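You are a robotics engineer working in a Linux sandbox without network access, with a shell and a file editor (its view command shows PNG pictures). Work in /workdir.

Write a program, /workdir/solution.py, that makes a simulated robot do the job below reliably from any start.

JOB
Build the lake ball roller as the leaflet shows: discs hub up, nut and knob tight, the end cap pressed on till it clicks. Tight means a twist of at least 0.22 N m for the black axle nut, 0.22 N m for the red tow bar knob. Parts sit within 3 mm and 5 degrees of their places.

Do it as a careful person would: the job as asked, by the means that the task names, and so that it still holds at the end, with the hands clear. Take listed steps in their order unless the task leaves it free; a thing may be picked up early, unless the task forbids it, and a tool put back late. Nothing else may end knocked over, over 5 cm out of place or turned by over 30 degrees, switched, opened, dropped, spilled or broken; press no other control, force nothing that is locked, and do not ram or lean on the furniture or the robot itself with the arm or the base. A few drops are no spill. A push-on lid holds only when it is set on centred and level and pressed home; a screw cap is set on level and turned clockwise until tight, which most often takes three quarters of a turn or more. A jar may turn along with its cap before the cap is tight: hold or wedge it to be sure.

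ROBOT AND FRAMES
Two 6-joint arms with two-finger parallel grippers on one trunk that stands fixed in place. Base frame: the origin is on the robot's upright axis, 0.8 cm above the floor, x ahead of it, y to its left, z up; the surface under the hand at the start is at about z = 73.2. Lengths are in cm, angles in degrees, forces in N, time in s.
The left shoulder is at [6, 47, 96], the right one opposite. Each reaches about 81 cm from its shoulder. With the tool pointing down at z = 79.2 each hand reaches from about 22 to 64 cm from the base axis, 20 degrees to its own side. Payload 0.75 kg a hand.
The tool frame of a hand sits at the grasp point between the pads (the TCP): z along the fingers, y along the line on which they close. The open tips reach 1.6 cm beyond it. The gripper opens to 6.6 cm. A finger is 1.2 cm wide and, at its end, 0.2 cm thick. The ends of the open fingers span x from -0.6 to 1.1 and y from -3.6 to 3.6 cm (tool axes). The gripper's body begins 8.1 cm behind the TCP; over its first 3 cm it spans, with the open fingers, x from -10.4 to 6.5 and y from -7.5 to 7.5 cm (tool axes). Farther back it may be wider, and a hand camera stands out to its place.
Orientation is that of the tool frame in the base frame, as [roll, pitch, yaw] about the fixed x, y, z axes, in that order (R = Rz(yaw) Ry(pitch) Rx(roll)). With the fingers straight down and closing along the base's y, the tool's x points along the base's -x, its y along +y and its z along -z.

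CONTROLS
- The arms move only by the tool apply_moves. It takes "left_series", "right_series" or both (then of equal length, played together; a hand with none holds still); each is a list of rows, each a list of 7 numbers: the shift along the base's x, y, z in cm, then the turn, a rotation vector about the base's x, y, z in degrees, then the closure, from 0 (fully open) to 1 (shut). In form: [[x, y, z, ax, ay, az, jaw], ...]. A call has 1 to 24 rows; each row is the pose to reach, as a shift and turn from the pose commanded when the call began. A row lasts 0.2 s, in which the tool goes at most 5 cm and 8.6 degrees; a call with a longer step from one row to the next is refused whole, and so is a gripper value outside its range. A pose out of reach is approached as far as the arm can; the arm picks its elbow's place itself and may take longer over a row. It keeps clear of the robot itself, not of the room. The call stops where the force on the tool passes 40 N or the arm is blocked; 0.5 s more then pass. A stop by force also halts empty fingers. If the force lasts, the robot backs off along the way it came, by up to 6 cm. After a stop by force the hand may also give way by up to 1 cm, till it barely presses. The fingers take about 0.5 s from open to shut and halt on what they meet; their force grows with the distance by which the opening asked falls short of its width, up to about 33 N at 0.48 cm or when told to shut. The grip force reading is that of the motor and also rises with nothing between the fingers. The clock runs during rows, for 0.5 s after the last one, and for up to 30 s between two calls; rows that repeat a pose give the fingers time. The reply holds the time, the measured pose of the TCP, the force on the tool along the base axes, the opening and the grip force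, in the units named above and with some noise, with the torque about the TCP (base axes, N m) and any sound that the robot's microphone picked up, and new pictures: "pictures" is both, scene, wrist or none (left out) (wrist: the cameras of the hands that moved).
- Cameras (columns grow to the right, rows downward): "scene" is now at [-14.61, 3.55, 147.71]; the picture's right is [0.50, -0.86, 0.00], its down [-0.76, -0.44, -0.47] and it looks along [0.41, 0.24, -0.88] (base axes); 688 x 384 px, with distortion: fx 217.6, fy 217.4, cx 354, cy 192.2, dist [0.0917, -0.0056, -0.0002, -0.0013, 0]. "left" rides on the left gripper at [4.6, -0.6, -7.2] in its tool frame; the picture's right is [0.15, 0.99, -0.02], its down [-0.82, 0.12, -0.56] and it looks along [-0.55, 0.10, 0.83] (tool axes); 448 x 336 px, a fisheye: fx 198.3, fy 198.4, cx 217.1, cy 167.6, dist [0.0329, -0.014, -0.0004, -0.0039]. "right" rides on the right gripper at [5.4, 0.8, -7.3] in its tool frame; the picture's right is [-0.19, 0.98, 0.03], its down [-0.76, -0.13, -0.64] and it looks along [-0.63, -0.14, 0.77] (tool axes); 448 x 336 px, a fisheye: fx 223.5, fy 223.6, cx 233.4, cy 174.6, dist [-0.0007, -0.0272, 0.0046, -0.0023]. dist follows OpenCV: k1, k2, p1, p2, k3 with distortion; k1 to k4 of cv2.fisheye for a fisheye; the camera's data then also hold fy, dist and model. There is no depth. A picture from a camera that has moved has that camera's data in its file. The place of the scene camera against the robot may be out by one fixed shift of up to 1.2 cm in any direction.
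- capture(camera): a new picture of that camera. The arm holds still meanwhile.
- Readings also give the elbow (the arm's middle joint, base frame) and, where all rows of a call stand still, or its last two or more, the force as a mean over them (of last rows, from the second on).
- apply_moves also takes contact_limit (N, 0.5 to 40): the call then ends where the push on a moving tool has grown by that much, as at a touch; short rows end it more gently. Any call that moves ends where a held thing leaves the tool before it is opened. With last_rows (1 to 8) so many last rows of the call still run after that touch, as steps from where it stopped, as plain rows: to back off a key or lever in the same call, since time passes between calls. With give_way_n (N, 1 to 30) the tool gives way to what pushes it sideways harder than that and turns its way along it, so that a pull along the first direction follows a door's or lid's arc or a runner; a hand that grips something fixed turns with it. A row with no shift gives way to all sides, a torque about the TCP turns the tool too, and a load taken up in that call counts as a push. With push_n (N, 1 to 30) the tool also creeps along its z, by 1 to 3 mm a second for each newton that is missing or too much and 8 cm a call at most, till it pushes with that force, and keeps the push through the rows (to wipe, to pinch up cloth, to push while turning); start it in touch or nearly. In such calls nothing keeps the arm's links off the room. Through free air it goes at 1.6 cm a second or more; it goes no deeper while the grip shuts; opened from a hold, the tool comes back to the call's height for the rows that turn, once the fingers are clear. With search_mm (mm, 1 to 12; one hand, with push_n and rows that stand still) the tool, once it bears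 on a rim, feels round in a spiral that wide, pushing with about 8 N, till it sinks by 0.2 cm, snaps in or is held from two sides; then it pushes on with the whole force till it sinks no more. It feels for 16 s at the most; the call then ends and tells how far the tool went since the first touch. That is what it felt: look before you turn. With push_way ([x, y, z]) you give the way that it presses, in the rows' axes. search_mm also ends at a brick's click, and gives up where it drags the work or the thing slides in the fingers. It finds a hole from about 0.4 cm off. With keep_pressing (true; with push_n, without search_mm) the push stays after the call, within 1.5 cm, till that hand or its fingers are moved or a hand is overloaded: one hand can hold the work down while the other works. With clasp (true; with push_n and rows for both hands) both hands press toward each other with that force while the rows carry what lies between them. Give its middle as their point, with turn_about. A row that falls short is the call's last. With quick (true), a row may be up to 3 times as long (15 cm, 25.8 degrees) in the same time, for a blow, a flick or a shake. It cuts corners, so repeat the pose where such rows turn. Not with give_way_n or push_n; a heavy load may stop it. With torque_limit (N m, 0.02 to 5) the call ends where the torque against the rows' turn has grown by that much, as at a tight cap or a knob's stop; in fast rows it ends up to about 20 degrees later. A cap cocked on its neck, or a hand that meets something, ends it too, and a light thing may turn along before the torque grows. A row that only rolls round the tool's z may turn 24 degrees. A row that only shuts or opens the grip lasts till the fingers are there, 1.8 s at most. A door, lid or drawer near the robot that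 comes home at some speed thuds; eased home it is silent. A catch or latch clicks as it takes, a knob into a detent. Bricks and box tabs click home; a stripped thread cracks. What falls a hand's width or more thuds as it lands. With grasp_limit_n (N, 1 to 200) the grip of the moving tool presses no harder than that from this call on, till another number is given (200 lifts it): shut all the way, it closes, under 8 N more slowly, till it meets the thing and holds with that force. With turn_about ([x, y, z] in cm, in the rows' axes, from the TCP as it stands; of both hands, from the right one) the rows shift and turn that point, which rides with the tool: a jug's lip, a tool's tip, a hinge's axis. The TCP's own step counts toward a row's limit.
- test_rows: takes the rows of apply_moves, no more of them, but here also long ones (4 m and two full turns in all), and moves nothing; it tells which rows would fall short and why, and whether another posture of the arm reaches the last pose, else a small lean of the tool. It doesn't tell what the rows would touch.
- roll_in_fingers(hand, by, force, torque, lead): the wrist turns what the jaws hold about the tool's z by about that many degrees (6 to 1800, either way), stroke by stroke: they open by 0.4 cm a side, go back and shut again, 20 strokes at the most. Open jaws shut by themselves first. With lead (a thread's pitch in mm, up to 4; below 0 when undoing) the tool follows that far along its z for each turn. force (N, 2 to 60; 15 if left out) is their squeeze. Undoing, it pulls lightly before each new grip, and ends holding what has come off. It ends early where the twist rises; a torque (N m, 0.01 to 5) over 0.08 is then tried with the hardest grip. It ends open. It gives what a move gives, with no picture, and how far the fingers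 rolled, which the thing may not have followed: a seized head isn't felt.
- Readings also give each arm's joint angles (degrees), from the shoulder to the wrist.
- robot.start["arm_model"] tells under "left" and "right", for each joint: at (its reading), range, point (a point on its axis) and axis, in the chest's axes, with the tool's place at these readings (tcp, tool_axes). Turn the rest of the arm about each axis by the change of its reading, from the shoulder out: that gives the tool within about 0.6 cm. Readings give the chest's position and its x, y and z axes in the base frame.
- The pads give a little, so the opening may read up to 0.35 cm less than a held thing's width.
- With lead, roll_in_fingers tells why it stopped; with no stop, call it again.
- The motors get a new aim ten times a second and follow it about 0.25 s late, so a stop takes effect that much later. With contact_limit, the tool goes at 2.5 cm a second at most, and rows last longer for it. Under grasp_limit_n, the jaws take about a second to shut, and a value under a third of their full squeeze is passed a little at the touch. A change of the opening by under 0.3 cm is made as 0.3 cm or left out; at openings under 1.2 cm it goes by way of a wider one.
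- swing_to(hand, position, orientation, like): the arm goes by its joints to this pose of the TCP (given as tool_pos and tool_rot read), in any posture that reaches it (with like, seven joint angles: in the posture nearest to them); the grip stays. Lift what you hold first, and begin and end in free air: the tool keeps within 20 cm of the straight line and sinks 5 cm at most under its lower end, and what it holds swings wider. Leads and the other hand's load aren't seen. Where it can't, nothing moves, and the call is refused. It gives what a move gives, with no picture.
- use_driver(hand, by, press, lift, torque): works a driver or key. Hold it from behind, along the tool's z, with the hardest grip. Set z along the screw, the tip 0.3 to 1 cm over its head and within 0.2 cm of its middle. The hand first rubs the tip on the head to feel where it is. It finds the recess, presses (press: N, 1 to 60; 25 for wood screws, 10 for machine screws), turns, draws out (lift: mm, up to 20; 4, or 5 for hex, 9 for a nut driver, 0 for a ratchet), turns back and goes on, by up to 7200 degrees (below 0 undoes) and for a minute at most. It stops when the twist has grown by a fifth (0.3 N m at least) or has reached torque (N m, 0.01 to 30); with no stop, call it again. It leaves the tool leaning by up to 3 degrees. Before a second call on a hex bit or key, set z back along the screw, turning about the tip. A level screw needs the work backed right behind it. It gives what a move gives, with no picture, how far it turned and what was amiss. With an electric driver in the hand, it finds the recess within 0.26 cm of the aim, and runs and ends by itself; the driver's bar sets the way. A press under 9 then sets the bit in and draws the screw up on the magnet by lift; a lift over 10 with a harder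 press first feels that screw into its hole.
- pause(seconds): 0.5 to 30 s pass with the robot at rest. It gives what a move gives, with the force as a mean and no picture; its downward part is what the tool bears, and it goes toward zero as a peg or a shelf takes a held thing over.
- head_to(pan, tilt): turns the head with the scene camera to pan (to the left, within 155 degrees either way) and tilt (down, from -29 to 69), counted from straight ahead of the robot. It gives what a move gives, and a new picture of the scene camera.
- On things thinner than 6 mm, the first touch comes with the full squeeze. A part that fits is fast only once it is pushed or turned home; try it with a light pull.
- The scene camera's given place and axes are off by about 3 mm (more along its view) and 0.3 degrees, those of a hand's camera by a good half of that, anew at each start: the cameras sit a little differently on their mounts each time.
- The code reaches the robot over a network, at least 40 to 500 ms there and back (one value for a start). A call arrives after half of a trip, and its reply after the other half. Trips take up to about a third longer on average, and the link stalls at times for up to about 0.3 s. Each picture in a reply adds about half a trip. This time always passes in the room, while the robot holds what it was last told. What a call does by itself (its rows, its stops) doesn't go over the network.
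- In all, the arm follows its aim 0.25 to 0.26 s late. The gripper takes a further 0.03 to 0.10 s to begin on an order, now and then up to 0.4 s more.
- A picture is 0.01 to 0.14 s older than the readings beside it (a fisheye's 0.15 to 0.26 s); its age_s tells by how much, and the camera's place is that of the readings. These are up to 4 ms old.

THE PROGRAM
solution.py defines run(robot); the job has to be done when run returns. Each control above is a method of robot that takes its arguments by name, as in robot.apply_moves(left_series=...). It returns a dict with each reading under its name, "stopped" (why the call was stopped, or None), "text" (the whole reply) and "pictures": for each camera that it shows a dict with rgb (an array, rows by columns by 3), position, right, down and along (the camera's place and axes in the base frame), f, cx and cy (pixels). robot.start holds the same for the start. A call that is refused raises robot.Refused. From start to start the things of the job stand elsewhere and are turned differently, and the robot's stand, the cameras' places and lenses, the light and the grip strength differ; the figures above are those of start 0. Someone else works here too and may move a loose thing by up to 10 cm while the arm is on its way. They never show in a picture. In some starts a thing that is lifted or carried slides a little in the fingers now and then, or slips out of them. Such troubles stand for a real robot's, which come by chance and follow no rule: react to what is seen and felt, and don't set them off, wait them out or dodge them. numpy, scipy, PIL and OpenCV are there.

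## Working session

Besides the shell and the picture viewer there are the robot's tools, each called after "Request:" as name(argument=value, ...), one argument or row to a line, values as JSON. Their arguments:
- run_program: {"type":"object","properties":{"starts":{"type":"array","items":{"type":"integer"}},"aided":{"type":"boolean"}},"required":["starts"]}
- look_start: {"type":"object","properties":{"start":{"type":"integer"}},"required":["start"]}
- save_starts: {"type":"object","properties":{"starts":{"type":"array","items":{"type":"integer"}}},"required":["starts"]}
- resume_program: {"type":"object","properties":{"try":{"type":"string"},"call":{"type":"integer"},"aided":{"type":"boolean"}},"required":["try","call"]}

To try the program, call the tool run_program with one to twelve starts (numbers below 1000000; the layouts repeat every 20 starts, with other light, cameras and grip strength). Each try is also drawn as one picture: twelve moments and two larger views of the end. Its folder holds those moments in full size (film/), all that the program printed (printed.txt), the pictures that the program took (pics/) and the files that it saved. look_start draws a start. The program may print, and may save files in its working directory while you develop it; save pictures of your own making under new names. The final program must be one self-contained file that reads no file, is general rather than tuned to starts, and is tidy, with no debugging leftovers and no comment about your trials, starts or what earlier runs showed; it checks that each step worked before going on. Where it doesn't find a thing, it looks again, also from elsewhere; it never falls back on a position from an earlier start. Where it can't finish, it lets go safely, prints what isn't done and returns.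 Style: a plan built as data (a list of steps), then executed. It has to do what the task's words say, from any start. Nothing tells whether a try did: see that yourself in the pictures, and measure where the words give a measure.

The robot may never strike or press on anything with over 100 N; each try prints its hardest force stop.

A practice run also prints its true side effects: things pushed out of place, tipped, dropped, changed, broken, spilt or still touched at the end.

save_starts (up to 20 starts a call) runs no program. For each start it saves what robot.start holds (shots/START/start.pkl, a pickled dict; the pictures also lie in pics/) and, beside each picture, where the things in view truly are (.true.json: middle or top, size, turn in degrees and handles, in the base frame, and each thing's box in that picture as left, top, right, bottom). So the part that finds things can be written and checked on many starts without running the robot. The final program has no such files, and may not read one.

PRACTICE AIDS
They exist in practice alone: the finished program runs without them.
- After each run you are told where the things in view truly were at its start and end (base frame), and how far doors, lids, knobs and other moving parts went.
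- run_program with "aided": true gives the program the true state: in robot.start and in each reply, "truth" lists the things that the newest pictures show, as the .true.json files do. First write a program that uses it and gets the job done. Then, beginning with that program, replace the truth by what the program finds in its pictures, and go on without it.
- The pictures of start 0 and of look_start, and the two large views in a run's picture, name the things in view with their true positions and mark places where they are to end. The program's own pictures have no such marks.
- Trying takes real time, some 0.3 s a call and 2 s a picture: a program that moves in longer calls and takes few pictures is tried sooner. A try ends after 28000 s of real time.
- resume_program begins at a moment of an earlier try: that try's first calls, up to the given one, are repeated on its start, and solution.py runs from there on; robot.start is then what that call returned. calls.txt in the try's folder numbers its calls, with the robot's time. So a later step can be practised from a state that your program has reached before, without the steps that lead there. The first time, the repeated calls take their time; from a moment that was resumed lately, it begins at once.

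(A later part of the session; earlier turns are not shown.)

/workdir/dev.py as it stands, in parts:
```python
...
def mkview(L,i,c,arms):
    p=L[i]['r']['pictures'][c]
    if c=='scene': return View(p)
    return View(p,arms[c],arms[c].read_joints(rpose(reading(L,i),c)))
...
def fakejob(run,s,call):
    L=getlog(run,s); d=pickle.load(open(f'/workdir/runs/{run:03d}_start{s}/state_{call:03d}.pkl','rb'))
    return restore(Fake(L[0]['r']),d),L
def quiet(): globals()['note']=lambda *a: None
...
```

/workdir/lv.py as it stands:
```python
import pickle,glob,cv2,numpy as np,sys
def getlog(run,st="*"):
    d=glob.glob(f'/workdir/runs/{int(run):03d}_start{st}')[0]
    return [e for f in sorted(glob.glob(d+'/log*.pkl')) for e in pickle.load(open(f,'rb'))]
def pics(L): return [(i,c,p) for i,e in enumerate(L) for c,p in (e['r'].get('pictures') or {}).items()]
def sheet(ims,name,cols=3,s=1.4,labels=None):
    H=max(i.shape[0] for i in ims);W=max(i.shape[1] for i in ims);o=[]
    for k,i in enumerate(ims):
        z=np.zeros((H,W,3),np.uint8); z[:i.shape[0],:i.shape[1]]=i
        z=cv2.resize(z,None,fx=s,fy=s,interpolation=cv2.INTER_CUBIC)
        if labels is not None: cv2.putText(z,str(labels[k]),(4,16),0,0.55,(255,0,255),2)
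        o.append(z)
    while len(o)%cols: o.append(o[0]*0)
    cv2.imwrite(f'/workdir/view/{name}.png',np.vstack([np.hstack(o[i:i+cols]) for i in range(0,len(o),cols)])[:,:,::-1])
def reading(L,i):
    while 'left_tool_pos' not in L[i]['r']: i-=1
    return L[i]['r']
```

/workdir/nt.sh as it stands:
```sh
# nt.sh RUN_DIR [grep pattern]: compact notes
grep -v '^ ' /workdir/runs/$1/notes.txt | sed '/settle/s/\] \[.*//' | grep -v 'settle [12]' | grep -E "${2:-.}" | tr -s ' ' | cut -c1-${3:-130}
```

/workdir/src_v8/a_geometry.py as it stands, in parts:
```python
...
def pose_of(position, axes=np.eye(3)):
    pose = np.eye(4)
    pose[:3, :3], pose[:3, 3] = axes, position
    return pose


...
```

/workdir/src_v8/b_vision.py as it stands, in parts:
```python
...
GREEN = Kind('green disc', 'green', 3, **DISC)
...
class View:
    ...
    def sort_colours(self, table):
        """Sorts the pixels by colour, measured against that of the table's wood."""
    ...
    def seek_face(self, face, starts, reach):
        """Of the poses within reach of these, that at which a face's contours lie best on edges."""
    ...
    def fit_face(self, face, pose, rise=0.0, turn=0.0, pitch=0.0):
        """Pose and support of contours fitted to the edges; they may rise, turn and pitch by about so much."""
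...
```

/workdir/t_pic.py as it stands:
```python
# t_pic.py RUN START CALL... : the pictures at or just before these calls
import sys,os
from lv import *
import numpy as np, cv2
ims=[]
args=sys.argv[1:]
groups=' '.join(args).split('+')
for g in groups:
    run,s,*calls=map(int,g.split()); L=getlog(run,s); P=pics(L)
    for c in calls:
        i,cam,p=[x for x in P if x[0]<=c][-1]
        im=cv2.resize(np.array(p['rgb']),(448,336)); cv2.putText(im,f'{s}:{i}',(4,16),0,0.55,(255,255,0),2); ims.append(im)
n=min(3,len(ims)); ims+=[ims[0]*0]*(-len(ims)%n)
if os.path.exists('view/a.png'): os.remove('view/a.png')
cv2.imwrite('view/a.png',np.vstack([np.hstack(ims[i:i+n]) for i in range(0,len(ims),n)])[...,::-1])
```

```bash
cd /workdir && cat src/b_vision.py
```

```text
# ---------------------------------------------------------------------------------------------
# Vision: outlines of known shapes are fitted to the pictures
# ---------------------------------------------------------------------------------------------

@dataclass(frozen=True, eq=False)
class Kind:
    """A kind of thing as it stands or lies, with the middle of its foot at the origin."""
    name: str
    colour: str
    count: int
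    radius: float
    height: float
    body: np.ndarray            # corners of the convex piece that shows in its colour
    face: tuple = ()            # contours that show from close above
    span: float = 0.0           # width at which the fingers take it
    grip: float = 0.0           # height of the fingertips on it
    period: float = 0.0         # turn that brings it onto itself, where it is not round
    rest: float = 0.0           # height of the stand that it starts on
    pivot: float = 1.2          # height at which it is held to be tipped
    tilt: float = 0.0           # how far it has fallen over, toward its x
    rises_to: 'Kind' = None     # how it is after it has been tipped back once
    ends_alike: bool = True

    @property
    def middle(self):
        return (self.body.min(0) + self.body.max(0)) / 2


def drum(radius, *heights):
    return np.vstack([ring(radius, z) for z in heights])


def washer(outer, inner, z):
    return ring(outer, z, 48), ring(inner, z, 32)


def star(z):
    """Six rounded lobes, one of them along y."""
    lobes = 1.42 + 0.33 * np.sin(np.arange(72) * np.pi / 12) ** 2
    return ring(1, z, 72) * np.c_[lobes, lobes, np.ones(72)]


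ROD_SPAN, CLAMP_SPAN, BAR_SIZE = 9.3, 23.3, (15.2, 4)
DISC = dict(radius=5.5, height=1.7, body=drum(5.5, 0.05, 0.4), face=washer(1.6, 0.65, 1.7), span=3.2, grip=0.6)
STAR = dict(radius=1.75, height=2.1, body=np.vstack([star(0.9), star(1.9)]), span=3.25, grip=0.7, period=60,
            pivot=1.4, ends_alike=False)
BAR_EDGES = block(*BAR_SIZE, 0.8)[[[0, 1], [1, 3], [3, 2], [2, 0]]]
BAR_FACE = (*(ring(0.45, 0.8, 24) + [x, 0, 0] for x in (-ROD_SPAN / 2, ROD_SPAN / 2)),
            np.vstack([np.linspace(a, b, 12)[1:-1] for a, b in BAR_EDGES]))

ORANGE = Kind('orange disc', 'warm', 2, **DISC)
GREEN = Kind('green disc', 'green', 3, **DISC)
BUSH = Kind('white bush', 'white', 2, 1.4, 1.2, drum(1.4, 1.2), washer(1.4, 0.63, 1.2), 2.8, 0.2)
SPACER = Kind('black spacer', 'black', 4, 1.2, 2.6, drum(1.17, 0, 2.6), washer(1.2, 0.68, 2.6), 2.4, 0.7)
BOBBIN = Kind('yellow bobbin', 'yellow', 1, 1.7, 2.4, drum(1.7, 0, 2.4), washer(1.7, 0.65, 2.4), 3.4, 0.2)
SLEEVE = Kind('grey sleeve', 'grey', 2, 1.0, 9.55, drum(0.97, 0.1, 9.45), washer(1.0, 0.68, 9.55), 2.0, 6.0,
              rest=1.0, pivot=4.78)
BAR = Kind('side bar', 'white', 1, 7.9, 0.8, block(*BAR_SIZE, 0.8), BAR_FACE, 4.0, 0.05, period=180, rest=1.5)
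NUT = Kind('black axle nut', 'black', 1, face=(star(2.0), ring(0.35, 2.1, 20)), **STAR)
KNOB = Kind('red tow bar knob', 'warm', 1, face=(star(2.0),), **STAR)
CAP = Kind('blue end cap', 'blue', 1, 0.8, 1.5, drum(0.8, 0, 1.3), (ring(0.8, 1.2), ring(0.5, 1.5, 24)), 1.6, 0.3,
           pivot=1.0, ends_alike=False)
CLAMP = Kind('clamp', 'blue', 2, 2.2, 1.6, block(3.7, 2.7, 0, 1.43), period=180)
PARTS = (ORANGE, GREEN, BUSH, SPACER, BOBBIN, SLEEVE, BAR, NUT, KNOB, CAP)
KINDS = (*PARTS, CLAMP)


def fallen(kind, tilts, hidden=(), mark=0.0):
    """The ways in which a part may lie after a fall. Then its hidden corners show, and upside down a round mark."""
    ways, lobed = {0: kind}, bool(kind.period)
    for tilt in tilts:
        body = (np.vstack([kind.body, *hidden]) - kind.pivot * UP) @ (rot_y(tilt) @ rot_z(90)).T
        pivot = -body[:, 2].min() - 0.2 * lobed * (tilt == 90)
        ways[tilt] = replace(kind, body=body + pivot * UP, face=(ring(mark, kind.height),),
                             radius=np.hypot(*body[:, :2].T).max(), height=body[:, 2].max() + pivot,
                             span=kind.span + 0.3 * lobed, grip=max(pivot - 0.55, 0.2),
                             period=kind.period if tilt == 180 else 180, rest=0, pivot=pivot, tilt=tilt,
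                             rises_to=ways[max(tilt - 90, 0)], ends_alike=kind.ends_alike or tilt == 180)
    return list(ways.values())[1:]


FALLEN = (*fallen(SPACER, [90]), *fallen(BOBBIN, [90]), *fallen(SLEEVE, [90]), *fallen(BUSH, [90], [ring(1.4, 0)]),
          *fallen(NUT, [37, 90, 180], [ring(0.85, 0)], 0.6), *fallen(KNOB, [37, 90, 180], [ring(0.85, 0)], 0.6),
          *fallen(CAP, [90, 180], [ring(0.5, 1.5)], 0.12))


@dataclass
class Sighting:
    """A thing as one picture shows it."""
    kind: Kind
    pose: np.ndarray
    scale: float                # apparent size over the known one
    support: float              # share of the outline that lies on an edge
    pixel: np.ndarray
    rim: np.ndarray = None      # its outline in the picture
    quality: float = 0.0


class View:
    """One picture: its lens, its place and its colours."""

    def __init__(self, picture, arm=None, q=None):
        self.rgb = np.asarray(picture['rgb'])
        self.size = np.array(self.rgb.shape[1::-1])
        self.focal = np.array([picture['f'], picture['fy']])
        self.centre = np.array([picture['cx'], picture['cy']])
        self.dist, self.fisheye = np.array(picture['dist'], float), picture['model'] == 'fisheye'
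        axes = np.array([picture['right'], picture['down'], picture['along']], float).T
        self.given = self.pose = pose_of(picture['position'], Rotation.from_matrix(axes).as_matrix())
        self.arm, self.q = arm, q
        self.sightings, self.colours = [], {}
        self.image = self.wood = self.wood_rgb = None
        if arm:
            self.mount = np.linalg.inv(arm.read_pose(q)) @ self.given
            self.torque, self.sensitivity = arm.levers(q)[1], arm.sensitivity(q)
            self.pose = arm.true_pose(q) @ self.mount

    @property
    def eye(self):
        return self.pose[:3, 3]

    @property
    def looks_down(self):
        return self.pose[2, 2] < -0.5

    @property
    def tool(self):
        return self.pose @ np.linalg.inv(self.mount)

    def without_pixels(self):
        light = copy(self)
        light.rgb = light.image = light.wood = light.colours = None
        return light

    def project(self, points):
        c, k = (np.asarray(points, float) - self.eye) @ self.pose[:3, :3], self.dist
        if self.fisheye:
            r = np.hypot(c[..., :1], c[..., 1:2]) + 1e-12
            t = np.minimum(np.arctan2(r, c[..., 2:]), 1.5)
            flat = c[..., :2] / r * t * np.polyval([*k[3::-1], 1], t * t)
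        else:
            n = c[..., :2] / np.maximum(c[..., 2:], 1e-3)
            r2 = np.minimum((n * n).sum(-1, keepdims=True), 5)
            flat = n * (1 + r2 * (k[0] + r2 * (k[1] + r2 * k[4])) + 2 * n @ k[3:1:-1, None]) + r2 * k[3:1:-1]
        return flat * self.focal + self.centre

    def rays(self, pixels):
        pixels = np.asarray(pixels, float)
        flat = (pixels.reshape(-1, 2) - self.centre) / self.focal
        if self.fisheye:
            r = np.linalg.norm(flat, axis=1, keepdims=True)
            t = np.minimum(r, 1.5)
            for _ in range(8):
                t = np.minimum(r / np.polyval([*self.dist[3::-1], 1], t * t), 1.5)
            ways = np.c_[unit(flat) * np.sin(t), np.cos(t)]
        else:
            flat = cv2.undistortPointsIter(flat[:, None], np.eye(3), self.dist, None, None, (3, 40, 1e-8))
            ways = unit(np.c_[flat[:, 0], np.ones(len(flat))])
        return (ways @ self.pose[:3, :3].T).reshape(*pixels.shape[:-1], 3)

    def on_level(self, pixels, z):
        ways = self.rays(pixels)
        return self.eye + ways * ((z - self.eye[2]) / np.minimum(ways[..., 2:], -1e-3))

    def inside(self, pixels, border=2):
        return np.all((pixels >= border) & (pixels <= self.size - 1 - border), axis=-1)

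    def sample(self, image, pixels):
        at = [pixels[..., 1], pixels[..., 0]]
        if image.ndim == 2:
            return map_coordinates(image.astype('f4'), at, order=1, mode='nearest')
        return np.stack([map_coordinates(image[..., i], at, order=1, mode='nearest') for i in range(3)], -1)

    def sort_colours(self, table):
        """Sorts the pixels by colour, measured against that of the table's wood."""
        self.image = cv2.GaussianBlur(self.rgb.astype('f4'), (0, 0), 0.6)
        logs = np.log(cv2.GaussianBlur(self.rgb.astype('f4'), (0, 0), 0.8) + 12)
        tone = np.dstack([logs[..., 0] - logs[..., 1], logs[..., 2] - logs[..., 1], logs @ np.float32([.3, .6, .1])])
        spots = self.project(np.stack(np.meshgrid(np.arange(24, 70.), np.arange(-35, 70.), [table]), -1).reshape(-1, 3))
        tones = self.sample(tone, spots[self.inside(spots)])
        tones = tones[(tones[:, 0] - tones[:, 1] > 0.15) & (abs(tones[:, 0] - 0.2) < 0.3) & (tones[:, 2] > 4.2)]
        wood = np.median(tones, 0) if len(tones) > 20 else np.array([0.2, -0.3, 5.0])
        red, blue, _ = np.moveaxis(tone, 2, 0)
        redder, bluer, lighter = np.moveaxis(tone - wood, 2, 0)
        paler = (bluer - redder) / (wood[0] - wood[1])
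        self.wood = (abs(redder) < 0.14) & (abs(bluer) < 0.25) & (lighter > -0.9) & (paler < 0.45)
        share = self.wood.astype('f4')
        lighter = lighter - cv2.blur(share * lighter.astype('f4'), (61, 61)) / (cv2.blur(share, (61, 61)) + 0.05)
        self.wood &= lighter > -0.5
        self.wood_rgb = np.median(self.image[self.wood], 0) if self.wood.any() else np.full(3, 128.0)
        neutral, cool = ((blue - red < level) & (red > -0.28) for level in (0.3, 0.45))
        self.colours = {
            'green': [(red < -0.3) & (blue < 0.0) & (lighter > -1.2)],
            'blue': [(blue - red > level) & (blue > -0.15) & (lighter > -1.1) & (lighter < 0)
                     for level in (0.15, 0.35)],
            'warm': [(redder > level) & (red + redder > 0.5) & (lighter > -1.1) for level in (0.14, 0.3)],
            'yellow': [(bluer < level) & (red + redder < 0.65) & (red > -0.2) & (lighter > -0.6)
                       for level in (-0.12, -0.3, -0.6)],
            'black': [(lighter < level) & (red > -0.3) & (redder < 0.25) for level in (-0.35, -0.55, -0.85)],
            'white': [(paler > 0.5) & neutral & (lighter > level) for level in (-0.15, 0.12)],
            'grey': [(paler > level) & cool & (lighter < 0.2) & (lighter > -1.0) for level in (0.35, 0.6)],
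        }

    def outline(self, corners, step=2.5):
        """Points around the silhouette of a convex body, with their outward normals in the picture."""
        ways = corners - self.eye
        along = unit(ways.mean(0))
        across = unit(np.cross(along, self.pose[:3, 1]))
        flat = ways @ np.c_[across, np.cross(along, across)] / np.maximum(ways @ along, 0.1)[:, None]
        hull = corners[cv2.convexHull(flat.astype('f4') * 1000, returnPoints=False)[:, 0]]
        hull = np.vstack([hull, hull[:1]])
        run = np.r_[0, np.cumsum(np.linalg.norm(np.diff(self.project(hull), axis=0), axis=1))]
        count = int(np.clip(run[-1] / step, 20, 90))
        marks = (np.arange(count) + 0.5) * run[-1] / count
        points, before, after = (np.stack([np.interp((marks + d) % run[-1], run, hull[:, i]) for i in range(3)], 1)
                                 for d in (0, -0.7, 0.7))
        normals = unit(self.project(after) - self.project(before))[:, ::-1] * [1, -1]
        outward = ((self.project(points) - self.project(corners.mean(0))) * normals).sum()
        return points, normals * np.sign(outward)

    def edges(self, pixels, normals, reach, colour=None):
        """Nearest strong edge along each normal: its offset and strength. Given a colour, only steps out of it."""
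        steps = np.arange(-reach - 1, reach + 1.01, 0.25)
        lines = pixels[:, None] + steps[:, None] * normals[:, None]
        values = self.sample(self.image, lines)
        jumps = np.linalg.norm(values[:, 6:] - values[:, :-6], axis=2)
        if colour is not None:
            unlike = np.linalg.norm(values - colour, axis=2)
            jumps = np.where(unlike[:, 6:] > unlike[:, :-6], jumps, 0)
        steps, rows = steps[3:-3], np.arange(len(pixels))
        peaks = np.pad((jumps[:, 1:-1] >= jumps[:, 2:]) & (jumps[:, 1:-1] > jumps[:, :-2]), ((0, 0), (1, 1)))
        best = np.clip((jumps * peaks * np.exp(-0.5 * (steps / reach) ** 2)).argmax(1), 1, len(steps) - 2)
        low, top, high = (jumps[rows, best + i] for i in (-1, 0, 1))
        offsets = steps[best] + 0.25 * np.clip((low - high) / (2 * (low - 2 * top + high) - 1e-9), -1, 1)
        return offsets, top * peaks[rows, best] * self.inside(pixels)

    def fit(self, kind, pose, colour, reaches):
        """Shifts, turns and scales a thing until its outline lies on the picture's edges."""
        pose, scale = pose.copy(), 1.0
        for reach in reaches:
            middle = carry(pose, kind.middle)
            points, normals = self.outline(middle + scale * (carry(pose, kind.body) - middle))
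            pixels = self.project(points)
            offsets, strength = self.edges(pixels, normals, reach, colour)
            arms = points - middle
            moves = [np.eye(3)[0], np.eye(3)[1], arms, np.cross(UP, arms) * bool(kind.period)]
            slopes = np.stack([((self.project(points + 1e-3 * m) - pixels) * normals).sum(1) * 1e3 for m in moves], 1)
            change = robust_fit(slopes, offsets, strength > 7, np.array([0.1, 0.1, 5, 3]))
            pose = pose_of(pose[:3, 3] + [*change[:2], 0], rot_z(change[3] / DEG) @ pose[:3, :3])
            scale *= 1 + change[2]
        tolerance = 0.6 + 0.02 * np.ptp(pixels, axis=0).min()
        sharp = strength > max(7, 0.12 * np.linalg.norm(self.wood_rgb - colour))
        support = np.mean(sharp & (abs(slopes @ change - offsets) < tolerance))
        return Sighting(kind, pose, scale, support, self.project(carry(pose, kind.middle)))

    def seek_face(self, face, starts, reach):
        """Of the poses within reach of these, that at which a face's contours lie best on edges."""
        slopes = [cv2.Sobel(np.sqrt(self.image), cv2.CV_32F, *order) for order in ((1, 0), (0, 1))]
        tensor = np.dstack([(slopes[i] * slopes[j]).sum(2) for i, j in ((0, 0), (0, 1), (1, 1))])
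        best = -1, starts[0]
        for start in starts:
            points, pixels, normals = self.trace(face, start)
            middle = points.mean(0)
            per_cm = self.project(middle + start[:3, :2].T / 2) - self.project(middle - start[:3, :2].T / 2)
            count = int(reach * np.linalg.norm(per_cm, axis=1).max() / 1.3)
            shifts = np.mgrid[-count:count + 1, -count:count + 1].reshape(2, -1).T * reach / max(count, 1)
            shifts = shifts[np.hypot(*shifts.T) <= reach]
            at = np.clip(np.rint(pixels + (shifts @ per_cm)[:, None]).astype(int), 0, self.size - 1)
            local = tensor[at[..., 1], at[..., 0]]
            across = np.einsum('spk,pk->sp', local, np.c_[normals[:, 0] ** 2, 2 * normals.prod(1), normals[:, 1] ** 2])
            aligned = 2 * across / (local[..., 0] + local[..., 2] + 0.3) - 1
            score = (np.tanh(np.sqrt(abs(across)) / 5) * aligned).mean(1)
            if score.max() > best[0]:
                best = score.max(), shifted(start, start[:3, :2] @ shifts[score.argmax()])
        return best[1]

    def trace(self, face, pose):
        """Points of closed contours, their pixels and their normals in the picture."""
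        points = carry(pose, np.vstack(face))
        along = np.vstack([np.roll(contour, -1, 0) - np.roll(contour, 1, 0) for contour in face]) @ pose[:3, :3].T
        pixels = self.project(points)
        return points, pixels, unit(self.project(points + 0.01 * along) - pixels)[:, ::-1] * [1, -1]

    def fit_face(self, face, pose, rise=0.0, turn=0.0, pitch=0.0):
        """Pose and support of contours fitted to the edges; they may rise, turn and pitch by about so much."""
        moved = np.zeros(5)
        stiffness = np.r_[0.1, 0.1, 2 / (np.array([rise, pitch * DEG, turn * DEG]) ** 2 + 1e-9)]
        for reach in (3, 2, 1.5, 1.5):
            points, pixels, normals = self.trace(face, pose)
            offsets, strength = self.edges(pixels, normals, reach)
            moves = [*pose[:3, :3].T, *np.cross(pose[:3, 1:3].T[:, None], points - pose[:3, 3])]
            slopes = np.stack([((self.project(points + 1e-3 * m) - pixels) * normals).sum(1) * 1e3 for m in moves], 1)
            change = robust_fit(slopes, offsets + slopes @ moved, strength > 4, stiffness) - moved
            moved += change
            pose = pose @ pose_of(change[:3], rot([0, *change[3:] / DEG]))
        return pose, np.mean((strength > 4) & (abs(slopes @ change - offsets) < 0.9))

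    def seek_tip(self, guess, reach):
        """Middle of a rod's end near this point: an even disc that stands out. None if there is none."""
        shifts = np.mgrid[-reach:reach:0.02, -reach:reach:0.02, :1].reshape(3, -1).T
        middles = guess + shifts[np.linalg.norm(shifts, axis=1) <= reach]
        disc, around = (np.sqrt(self.sample(self.image, self.project(middles[:, None] + points)))
                        for points in (np.vstack([ring(0.1, 0, 8), ring(0.23, 0, 24)]), ring(0.37, 0)))
        shade = disc.mean(1, keepdims=True)
        uneven, contrast = (np.linalg.norm(values - shade, axis=2) for values in (disc, around))
        score = np.tanh(contrast / (0.6 + 4 * uneven.mean(1, keepdims=True))).mean(1)
        note('tip', middles[score.argmax()] - guess, score.max())
        return middles[score.argmax()] if score.max() > 0.5 else None

    def inspect(self, kind, pose, reach):
        """Exact pose of a part that stands near this one, from its top face; None if it is not there."""
        if kind.tilt:
            sighting = self.confirm(kind, pose, 4.0, on_wood=False)
            return sighting and sighting.pose
        turns = {60: range(-20, 31, 10), 180: range(-24, 25, 3)}.get(kind.period, (0,))
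        pose = self.seek_face(kind.face, [pose @ pose_of(0, rot_z(turn)) for turn in turns], reach)
        pose, support = self.fit_face(kind.face, pose, 0.1, 10 * bool(kind.period))
        note('inspect', kind.name, pose[:3, 3], support)
        return pose if support > 0.58 else None

    def shows(self, kind, pose):
        """Whether a part's upper rim shows near this pose, with the part's colour inside it."""
        rim = kind.body[kind.body[:, 2] == kind.body[:, 2].max()]
        pose, support = self.fit_face([rim], self.seek_face([rim], [pose], 0.5), 0.05)
        within, around = (carry(pose, rim * [size, size, 1]) for size in (0.8, 2.2))
        near = self.project(within[(within - pose[:3, 3]) @ ((self.eye - pose[:3, 3]) * (1 - UP)) > 0])
        bright = self.image.max(2)
        dark = bright < 0.72 * np.median(self.sample(bright, self.project(around)))
        masks = [dark] if kind.colour == 'black' else self.colours[kind.colour]
        share = max(self.sample(mask, near).mean() for mask in masks)
        note('shows', kind.name, support, float(share))
        return share > 0.5 and (support > 0.65 or kind.radius < 5)

    def confirm(self, kind, pose, reach, on_wood=True):
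        """Fits a thing from a first guess; None unless shape, size and colour agree and it stands on wood."""
        rim = self.project(self.outline(carry(pose, kind.body))[0])
        if self.inside(rim).mean() < 0.6:
            return None
        within = inward(rim)
        owned = self.sample(self.colours[kind.colour][0], within) > 0.5
        if owned.mean() < 0.3:
            return None
        colour = np.median(self.sample(self.image, within[owned]), 0)
        turns = (0, 20, 40) if kind.period == 60 else (0,)
        if 0 < kind.tilt < 180 and kind.radius < 3:
            turns = range(0, 180 if kind.ends_alike else 360, 30)
        starts = [turned(pose, turn * UP, carry(pose, kind.middle)) for turn in turns]
        fits = [self.fit(kind, start, colour, (reach, reach, 2, 1.5)) for start in starts]
        sighting = max(fits, key=lambda s: s.support)
        points, normals = self.outline(carry(sighting.pose, kind.body))
        rim = self.project(points)
        span, missized = np.sqrt(cv2.contourArea(rim.astype('f4'))), abs(np.log(max(sighting.scale, 0.1)))
        if sighting.support < 0.6 or missized > 0.07 + 1.2 / span:
            return None
        around = rim + normals * (2.5 + 0.04 * span)
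        shares = np.array([[self.sample(mask, at).mean() for at in (inward(rim), around)]
                           for mask in self.colours[kind.colour]])
        wood = self.sample(self.wood, around).mean() if on_wood else 1.0
        sighting.rim = rim.astype('f4')
        sighting.quality = sighting.support + np.mean(shares @ [0.5, -1]) + 0.5 * wood - 2 * missized - 1
        if kind.tilt == 180:
            mark = np.median(self.sample(self.image, self.project(carry(sighting.pose, kind.face[0]))), 0)
            sighting.quality += 0.4 if abs(np.log((mark + 12) / (colour + 12))).max() > 0.45 else -0.4
        sighting.quality -= 0.05 * bool(kind.tilt)
        stands_out = np.any((shares[:, 0] > 0.6) & (shares[:, 1] < 0.3))
        return sighting if stands_out and wood > 0.4 and sighting.quality > 0 else None

    def recognise(self, kind, pose):
        """Finds a known thing again. A fallen one looks upright from some sides, so lying as before counts for it."""
        sighting = self.confirm(kind, pose, 2.5)
        if sighting and not kind.ends_alike and kind.tilt and sighting.pose[:, 0] @ pose[:, 0] > 0.96:
            sighting.quality += 0.1
        return sighting

    def blobs(self, colour, least=6):
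        for mask in self.colours[colour]:
            _, labels, stats, _ = cv2.connectedComponentsWithStats(mask.astype('u1'), connectivity=4)
            for label, (left, top, width, height, area) in enumerate(stats):
                if label and area >= least:
                    yield np.argwhere(labels[top:top + height, left:left + width] == label)[:, ::-1] + [left, top]

    def guess(self, blob, body, level):
        """Pose of an upright body whose foot is at this level and which fills the blob, and its size in pixels."""
        middle = body.mean(0)
        foot = self.on_level(blob.mean(0), level + middle[2]) - middle
        if not (15 < foot[0] < 85 and -55 < foot[1] < 95) or gap(foot, self.eye) > 1.7 * (self.eye[2] - level):
            return None
        yaw = 90
        if np.ptp(body[:, 0]) > 2 * np.ptp(body[:, 1]):
            spots = self.on_level(blob[::1 + len(blob) // 300], level + middle[2])
            yaw = heading(np.linalg.eigh(np.cov(spots[:, :2].T))[1][:, 1])
        pose = pose_of(foot, rot_z(yaw))
        shape = cv2.moments(self.project(self.outline(carry(pose, body))[0]).astype('f4'))
        if not 0.3 * shape['m00'] < len(blob) < 2 * shape['m00']:
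            return None
        centre = np.array([shape['m10'], shape['m01']]) / shape['m00']
        return shifted(pose, foot + middle - self.on_level(centre, level + middle[2])), np.sqrt(shape['m00'])

    def find(self, kinds, table, expected=()):
        """Things of these kinds that are on the table; expected ones are (kind, pose)."""
        found = list(filter(None, (self.recognise(kind, pose) for kind, pose in expected)))
        clues = [(kind, kind.colour, kind.body) for kind in kinds]
        clues += [(SLEEVE, 'black', SLEEVE.face[1])] * (SLEEVE in kinds)
        blobs = {colour: list(self.blobs(colour)) for colour in {clue[1] for clue in clues}}
        for kind, colour, body in clues:
            for pose, span in filter(None, (self.guess(blob, body, table + kind.rest) for blob in blobs[colour])):
                sure = [s for s in found if s.kind is kind and s.quality > 0.5]
                if all(gap(s.pose[:, 3], pose[:, 3]) >= 0.5 * kind.radius for s in sure):
                    found += filter(None, [self.confirm(kind, pose, max(2.0, 0.12 * span))])
        kept = []
        for sighting in sorted(found, key=lambda s: -s.quality - 0.1 * np.log(cv2.contourArea(s.rim))):
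            if not any(overlap(sighting, other) for other in kept):
                kept.append(sighting)
        return kept


def overlap(a, b):
    shared = cv2.intersectConvexConvex(cv2.convexHull(a.rim), cv2.convexHull(b.rim))[0]
    return shared > 0.45 * min(cv2.contourArea(a.rim), cv2.contourArea(b.rim))


def inward(rim):
    return np.vstack([rim + (rim.mean(0) - rim) * share for share in (0.2, 0.35)])


def robust_fit(slopes, values, usable, stiffness, spread=0.5):
    """Least squares that gives little weight to outliers."""
    weights = usable * 1.0
    for share in (3, 2, 1, 1):
        weighted = slopes.T * weights
        result = np.linalg.solve(weighted @ slopes + np.diag(stiffness), weighted @ values)
        weights = usable / (1 + ((slopes @ result - values) / (spread * share)) ** 2)
    return result
```

```bash
cd /workdir && sh nt.sh 048_start1064 "" 170 | awk '$1>=115 && $1<=150' | head -70; OMP_NUM_THREADS=1 python3 t_pic.py 48 1064 123 125 127 134
```

```text
115 grip 2.88
115 inspect green disc [54.01 41.88 74.21] 0.90
116 approach [ 8.05 0. 0. 18.5 35.02]
117 STOP stopped in row 16 (left hand): the held thing left the tool; the commanded pose is now the measured one
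118 TROUBLE the green disc slipped out of the fingers
122 tip [0.02 0.04 0. ] 0.8824512
122 pick left green disc [55.3 35.84] [ 30.4 294. 35. 1.93 0. 0. 0. ]
125 inspect green disc [54.7 35.87 74.24] 0.84
126 down [0.04 0.03 0.11]
127 grip 2.94
127 inspect green disc [54.42 36.1 74.22] 0.46
129 inspect green disc [55.43 36.35 74.22] 0.69
129 pick left green disc [55.31 35.85] [ 29.07 264. 35. 1.55 0. 0. 0. ]
130 inspect green disc [55.43 36.41 74.21] 0.80
131 down [0.01 0. 0.28]
132 settle 0 [ 0.08 -0.13 0.27
134 grip 2.98
134 inspect green disc [55.51 36.62 74.31] 0.41
136 inspect green disc [55.82 36.52 74.14] 0.36
136 pick left green disc [56.73 37.09] [ 13.85 294. 35. 2.37 0. 0. 0. ]
137 inspect green disc [56.31 37.3 74.26] 0.80
138 down [-0.08 0.05 -0. ]
139 grip 2.85
139 inspect green disc [56.21 37.28 74.23] 0.50
141 inspect green disc [56.59 37.59 74.29] 0.71
141 pick left green disc [56.77 37.06] [ 52.71 324. 35. 3.31 0. 0. 0. ]
142 inspect green disc [56.57 37.52 74.29] 0.76
143 down [-0.06 -0.15 0.02]
144 grip 2.94
144 inspect green disc [56.41 37.45 74.27] 0.47
146 inspect green disc [56.37 37.33 74.3 ] 0.71
146 pick left green disc [56.76 37.06] [109.9 384. 35. 0.93 0. 0. 0. ]
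149 inspect green disc [56.46 37.37 74.35] 0.71
150 down [ 0.03 -0.16 0.18]
```

View /workdir/view/a.png

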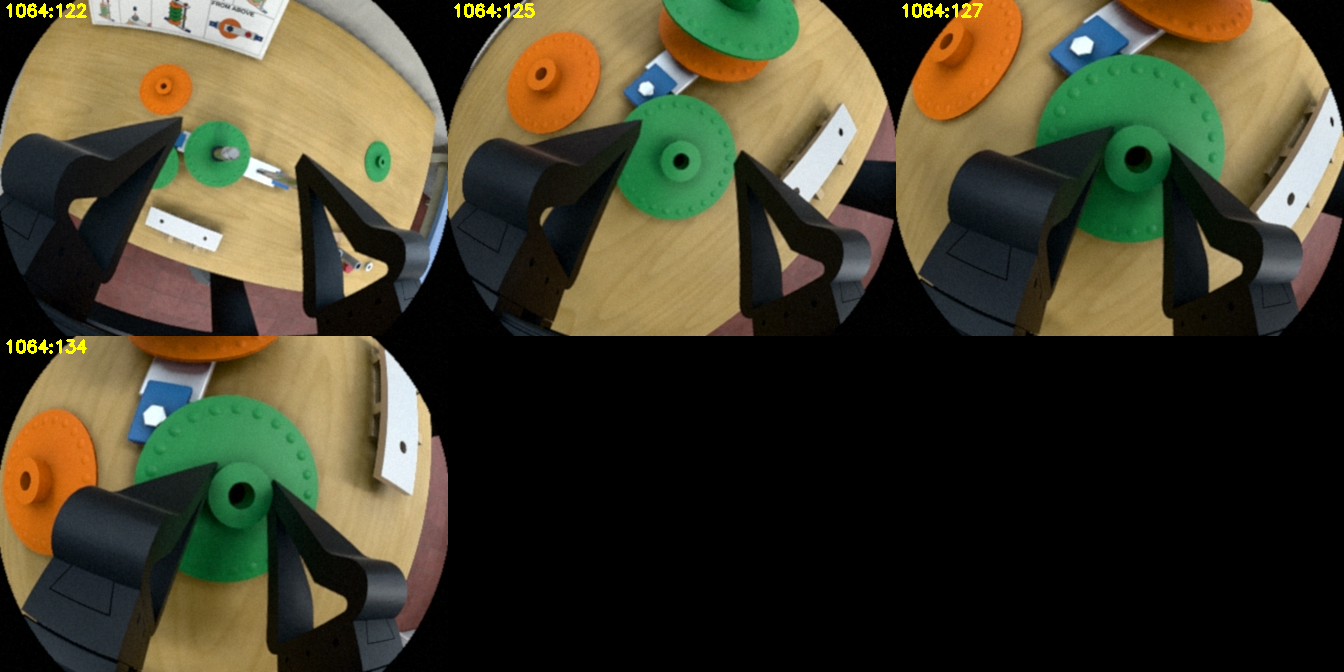

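```bash
cd /workdir && cat dev.py | head -70; cat t_pic.py; sh nt.sh 048_start1064 "grip|inspect green" 100 | awk '$1>=120 && $1<=330' | grep -A1 grip | grep -v '^--' | paste - - | head -40
```

```text
import glob,pickle,sys,time,re,json
for f in sorted(glob.glob('/workdir/src/[a-g]_*.py')): exec(compile(open(f).read(),f,'exec'))
from lv import getlog,pics,reading,sheet
np.set_printoptions(precision=2,suppress=True,linewidth=220)
def mkarms(): return {'left':Arm('left',[6,47,96]),'right':Arm('right',[6,-47,96])}
def rpose(r,h): return pose_of(r[h+'_tool_pos'],Rotation.from_euler('xyz',r[h+'_tool_rot'],degrees=True).as_matrix())
def mkview(L,i,c,arms):
    p=L[i]['r']['pictures'][c]
    if c=='scene': return View(p)
    return View(p,arms[c],arms[c].read_joints(rpose(reading(L,i),c)))
def truth(run,s,which='start'):
    T={}
    for c in ('scene','left','right'):
        for t in json.load(open(f'/workdir/shots/{s%20}/pics/000_{c}.true.json'))['things']: T[tuple(t['centre'])]=t
    return list(T.values())
def draw(v,items,s=2,box=None):
    im=cv2.resize(v.rgb,None,fx=s,fy=s,interpolation=cv2.INTER_CUBIC)
    for pts,col in items:
        for u in v.project(pts): cv2.circle(im,tuple(np.int32((u+.5)*s-.5)),0 if s<3 else 1,col,-1)
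    return im
def survey(run,s):
    L=getlog(run,s); arms=mkarms(); M=Map(list(arms.values()))
    for i,c,p in pics(L):
        if i==0 or L[i]['tag']=='shape': continue
        v=mkview(L,i,c,arms); v.shown=M.add(v); v.i=i
    return M,arms,L
def note(*a): print(*[np.round(x,2) if isinstance(x,(np.ndarray,float)) else x for x in a])
_src=open('/workdir/logwrap.py').read(); exec(_src[_src.index('def restore'):])
class Fake:
    def __init__(s,start): s.start=start
def fakejob(run,s,call):
    L=getlog(run,s); d=pickle.load(open(f'/workdir/runs/{run:03d}_start{s}/state_{call:03d}.pkl','rb'))
    return restore(Fake(L[0]['r']),d),L
def quiet(): globals()['note']=lambda *a: None
def layouts():
    out={}
    for run in (22,23):
        for d in sorted(glob.glob(f'/workdir/runs/{run:03d}_start*')):
            s=int(d.split('start')[1]); out[s%20]=(run,s,int(sorted(glob.glob(d+'/state_*'))[1][-7:-4]))
    return dict(sorted(out.items()))
def lightjob(run,s,call):
    L=pickle.load(open(f'/workdir/runs/{run:03d}_start{s}/log00.pkl','rb')); job=restore(Fake(L[0]['r']),pickle.load(open(f'/workdir/runs/{run:03d}_start{s}/state_{call:03d}.pkl','rb')))
    i=[i for i,c,p in pics(L) if c=='scene'][1]; v=mkview(L,i,'scene',None); job.map.place_view(v); v.sort_colours(job.map.table)
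    job.look_round=lambda *a: v; job.survey(); return job
def pngjob(d,state):
    st=pickle.load(open(f'/workdir/runs/{d}/state_{state:03d}.pkl','rb')); start=pickle.load(open('/workdir/shots/0/start.pkl','rb'))
    return restore(Fake(start),st)
def pngview(job,d,name):
    p=json.load(open(f'/workdir/runs/{d}/pics/{name}.json')); p['rgb']=cv2.imread(f'/workdir/runs/{d}/pics/{name}.png')[...,::-1].copy(); c=name.split('_')[1]
    if c=='scene': return View(p)
    arm=getattr(job,c).arm; mount=[v for v in job.map.views if v.arm is arm][0].mount
    return View(p,arm,arm.read_joints(View(p).given@np.linalg.inv(mount)))
# t_pic.py RUN START CALL... : the pictures at or just before these calls
import sys,os
from lv import *
import numpy as np, cv2
ims=[]
args=sys.argv[1:]
groups=' '.join(args).split('+')
for g in groups:
    run,s,*calls=map(int,g.split()); L=getlog(run,s); P=pics(L)
    for c in calls:
        i,cam,p=[x for x in P if x[0]<=c][-1]
        im=cv2.resize(np.array(p['rgb']),(448,336)); cv2.putText(im,f'{s}:{i}',(4,16),0,0.55,(255,255,0),2); ims.append(im)
n=min(3,len(ims)); ims+=[ims[0]*0]*(-len(ims)%n)
if os.path.exists('view/a.png'): os.remove('view/a.png')
cv2.imwrite('view/a.png',np.vstack([np.hstack(ims[i:i+n]) for i in range(0,len(ims),n)])[...,::-1])
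127 grip 2.94	127 inspect green disc [54.42 36.1 74.22] 0.46
134 grip 2.98	134 inspect green disc [55.51 36.62 74.31] 0.41
139 grip 2.85	139 inspect green disc [56.21 37.28 74.23] 0.50
144 grip 2.94	144 inspect green disc [56.41 37.45 74.27] 0.47
151 grip 2.91	151 inspect green disc [56.52 37.29 74.29] 0.41
158 grip 2.94	158 inspect green disc [56.58 37.81 74.35] 0.40
163 grip 3.07	163 inspect green disc [57.29 37.95 74.31] 0.36
169 grip 3.07	169 inspect green disc [56.77 38. 74.34] 0.46
176 grip 3.07	176 inspect green disc [57.32 38.19 74.33] 0.49
186 grip 3.13	186 inspect green disc [58.25 38.59 74.35] 0.40
193 grip 2.85	193 inspect green disc [58.17 38.92 74.36] 0.41
198 grip 2.98	198 inspect green disc [58.48 38.77 74.35] 0.50
203 grip 2.94	203 inspect green disc [57.8 38.68 74.46] 0.51
208 grip 2.88	208 inspect green disc [58.94 38.85 74.41] 0.40
214 grip 3.07	214 inspect green disc [57.87 38.47 74.33] 0.38
219 grip 2.85	219 inspect green disc [57.82 38.73 74.38] 0.44
230 grip 3.07	230 inspect green disc [ 70.39 -17.3 74.25] 0.94
245 grip 3.07	245 inspect green disc [40.81 7.46 74.23] 0.95
266 grip 2.14	301 inspect green disc [58.56 38.81 74.22] 0.82
303 grip 3.01	303 inspect green disc [58.28 38.85 74.18] 0.53
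311 grip 3.10	311 inspect green disc [57.9 38.73 74.4 ] 0.47
321 grip 3.19	321 inspect green disc [58.8 39.06 74.27] 0.59
329 grip 2.88	329 inspect green disc [46.06 45.26 74.16] 0.88
```

```bash
cd /workdir && cat > tmp_a.py <<'E'
from dev import *
import dev
quiet()
st=sorted(int(f[-7:-4]) for f in glob.glob('runs/048_start1064/state_*'))
print(st)
job,L=fakejob(48,1064,[s for s in st if s<125][-1])
for call,xy in [(127,(54.42,36.1)),(134,(55.5,36.6)),(139,(56.2,37.3)),(163,(57.3,37.95)),(193,(58.17,38.9)),(303,(58.28,38.85)),(321,(58.8,39.06))]:
    v=mkview(L,call,'left',{'left':job.left.arm}); v.sort_colours(job.map.table)
    out=[]
    for rise in (0,.4,.8,1.2):
        p=pose_of([*xy,job.map.table+rise])
        p=v.seek_face(GREEN.face,[p],0.9); p,s=v.fit_face(GREEN.face,p,0.1)
        out.append((round(p[2,3]-job.map.table,2),round(s,2)))
    print(call,out)
E
OMP_NUM_THREADS=1 python3 tmp_a.py; sh nt.sh 048_start1064 "" 150 | awk '$1>=219 && $1<=345' | grep -vE "settle|down|inspect|tip" | head -70
```

```text
[0, 24, 41, 60, 77, 94, 111, 260, 284, 343, 380, 401, 441, 458, 483, 506, 543, 670, 918, 953, 956]
127 [(np.float64(0.04), np.float64(0.41)), (np.float64(0.63), np.float64(0.86)), (np.float64(0.81), np.float64(0.95)), (np.float64(0.99), np.float64(0.82))]
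134 [(np.float64(0.23), np.float64(0.54)), (np.float64(0.51), np.float64(0.92)), (np.float64(0.7), np.float64(0.86)), (np.float64(0.96), np.float64(0.62))]
139 [(np.float64(0.05), np.float64(0.52)), (np.float64(0.64), np.float64(0.82)), (np.float64(0.82), np.float64(0.98)), (np.float64(0.98), np.float64(0.79))]
163 [(np.float64(0.05), np.float64(0.35)), (np.float64(0.47), np.float64(0.56)), (np.float64(0.84), np.float64(0.8)), (np.float64(1.1), np.float64(0.64))]
193 [(np.float64(0.04), np.float64(0.41)), (np.float64(0.6), np.float64(0.82)), (np.float64(0.78), np.float64(0.9)), (np.float64(0.99), np.float64(0.81))]
303 [(np.float64(0.03), np.float64(0.48)), (np.float64(0.59), np.float64(0.84)), (np.float64(0.78), np.float64(0.9)), (np.float64(1.01), np.float64(0.7))]
321 [(np.float64(0.09), np.float64(0.54)), (np.float64(0.42), np.float64(0.68)), (np.float64(0.73), np.float64(0.62)), (np.float64(1.19), np.float64(0.39))]
219 grip 2.85
221 pick left green disc [58.36 38.12] [171.27 96. -15. 2.71 0. 0. 0. ]
225 pick right green disc [ 70.28 -17.21] [212.91 402. 40. 4.75 0. 0. 0. ]
230 grip 3.07
234 regard [ 0.01 0. -0.01] 0.99 0.00
235 put [40.5 8. 74.25] [40.52 7.96 74.28] [187.1 17.5 3.75]
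239 TROUBLE the green disc cannot be picked up
242 pick left green disc [40.52 7.96] [ 14.45 371.3 35. 4.02 0. 0. 0. ]
245 grip 3.07
246 approach [ 8.04 10. 0. 18.5 35.13]
248 regard [ 0.01 0.02 -0. ] 0.90 0.00
250 held [ 0.02 0.11 -0.07] 0.00 [12.1 -7.5 3.4]
250 past 26.60 0 -0.07
251 regard [0.02 0.02 0.01] 0.74 0.00
256 held [ 0.01 0.05 -0.23] 0.00 [ 1.1 -1.4 4. ]
256 past 22.50 0 -0.23
257 held [0.04 0.01 0.09] 0.00 [ 0.8 -0.2 3.3]
260 shows green disc 0.81 1.00
260 ===== thread black spacer (axle)
260 pick left black spacer [56.92 2.5 ] [ 89.08 288. 35. 1.05 0. 0. 0. ]
266 grip 2.14
267 approach [ 8.05 0. 0. 18.4 35.41]
270 regard [ 0.02 -0. 0.02] 0.97 0.00
272 held [ 0.07 0.05 -0.03] -0.00 [-6.8 4. -1.2]
272 past 26.60 0 -0.03
273 regard [-0.03 0.03 -0.03] 0.86 0.00
277 held [0.29 0.05 0.54] -0.00 [ 3.6 -1.5 10.4]
277 past 22.50 0 0.54
278 regard [-0.01 -0.02 0.05] 0.84 0.00
280 held [ 0.01 -0.06 0.12] -0.00 [ 2.1 -0.2 3.4]
280 past 22.50 1 0.12
281 held [-0.07 -0.07 -0.1 ] -0.00 [ 2.6 -1. 3.5]
284 shows black spacer 0.78 1.00
284 ===== thread green disc (axle)
300 pick left green disc [59.03 38.64] [166.65 294. 35. 2.94 0. 0. 0. ]
303 grip 3.01
305 pick left green disc [58.76 38.43] [186.97 426. -15. 1.7 0. 0. 0. ]
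307 pick left green disc [58.03 37.86] [297.95 234. 35. 0.79 0. 0. 0. ]
311 grip 3.10
313 pick left green disc [58.18 38.12] [210.72 162. -15. 1.25 0. 0. 0. ]
314 pick left green disc [58.69 38.85] [184.29 186. 0. 1.3 0. 0. 0. ]
321 grip 3.19
324 put [46.5 45.5 74.19] [46.35 45.59 73.95] [ 22.96 189.88 7.45]
326 pick left green disc [46.35 45.59] [ 11.52 267.61 35. 5.49 0. 0. 0. ]
329 grip 2.88
330 approach [ 8.06 0. 0. 18.5 35.02]
333 regard [-0.05 0.02 -0.05] 0.78 0.00
336 held [-0.07 0.01 0.05] -0.00 [11.2 -6.3 2.6]
336 past 26.60 0 0.05
337 regard [-0.01 0.03 -0.03] 0.71 0.00
339 held [-0.07 -0.01 -0.01] -0.00 [ 2.1 -0.6 3.4]
339 past 22.50 0 -0.01
340 held [-0.08 -0.08 0.04] -0.00 [ 2.1 -0.5 3.4]
343 shows green disc 0.81 1.00
343 ===== thread black spacer (axle)
```

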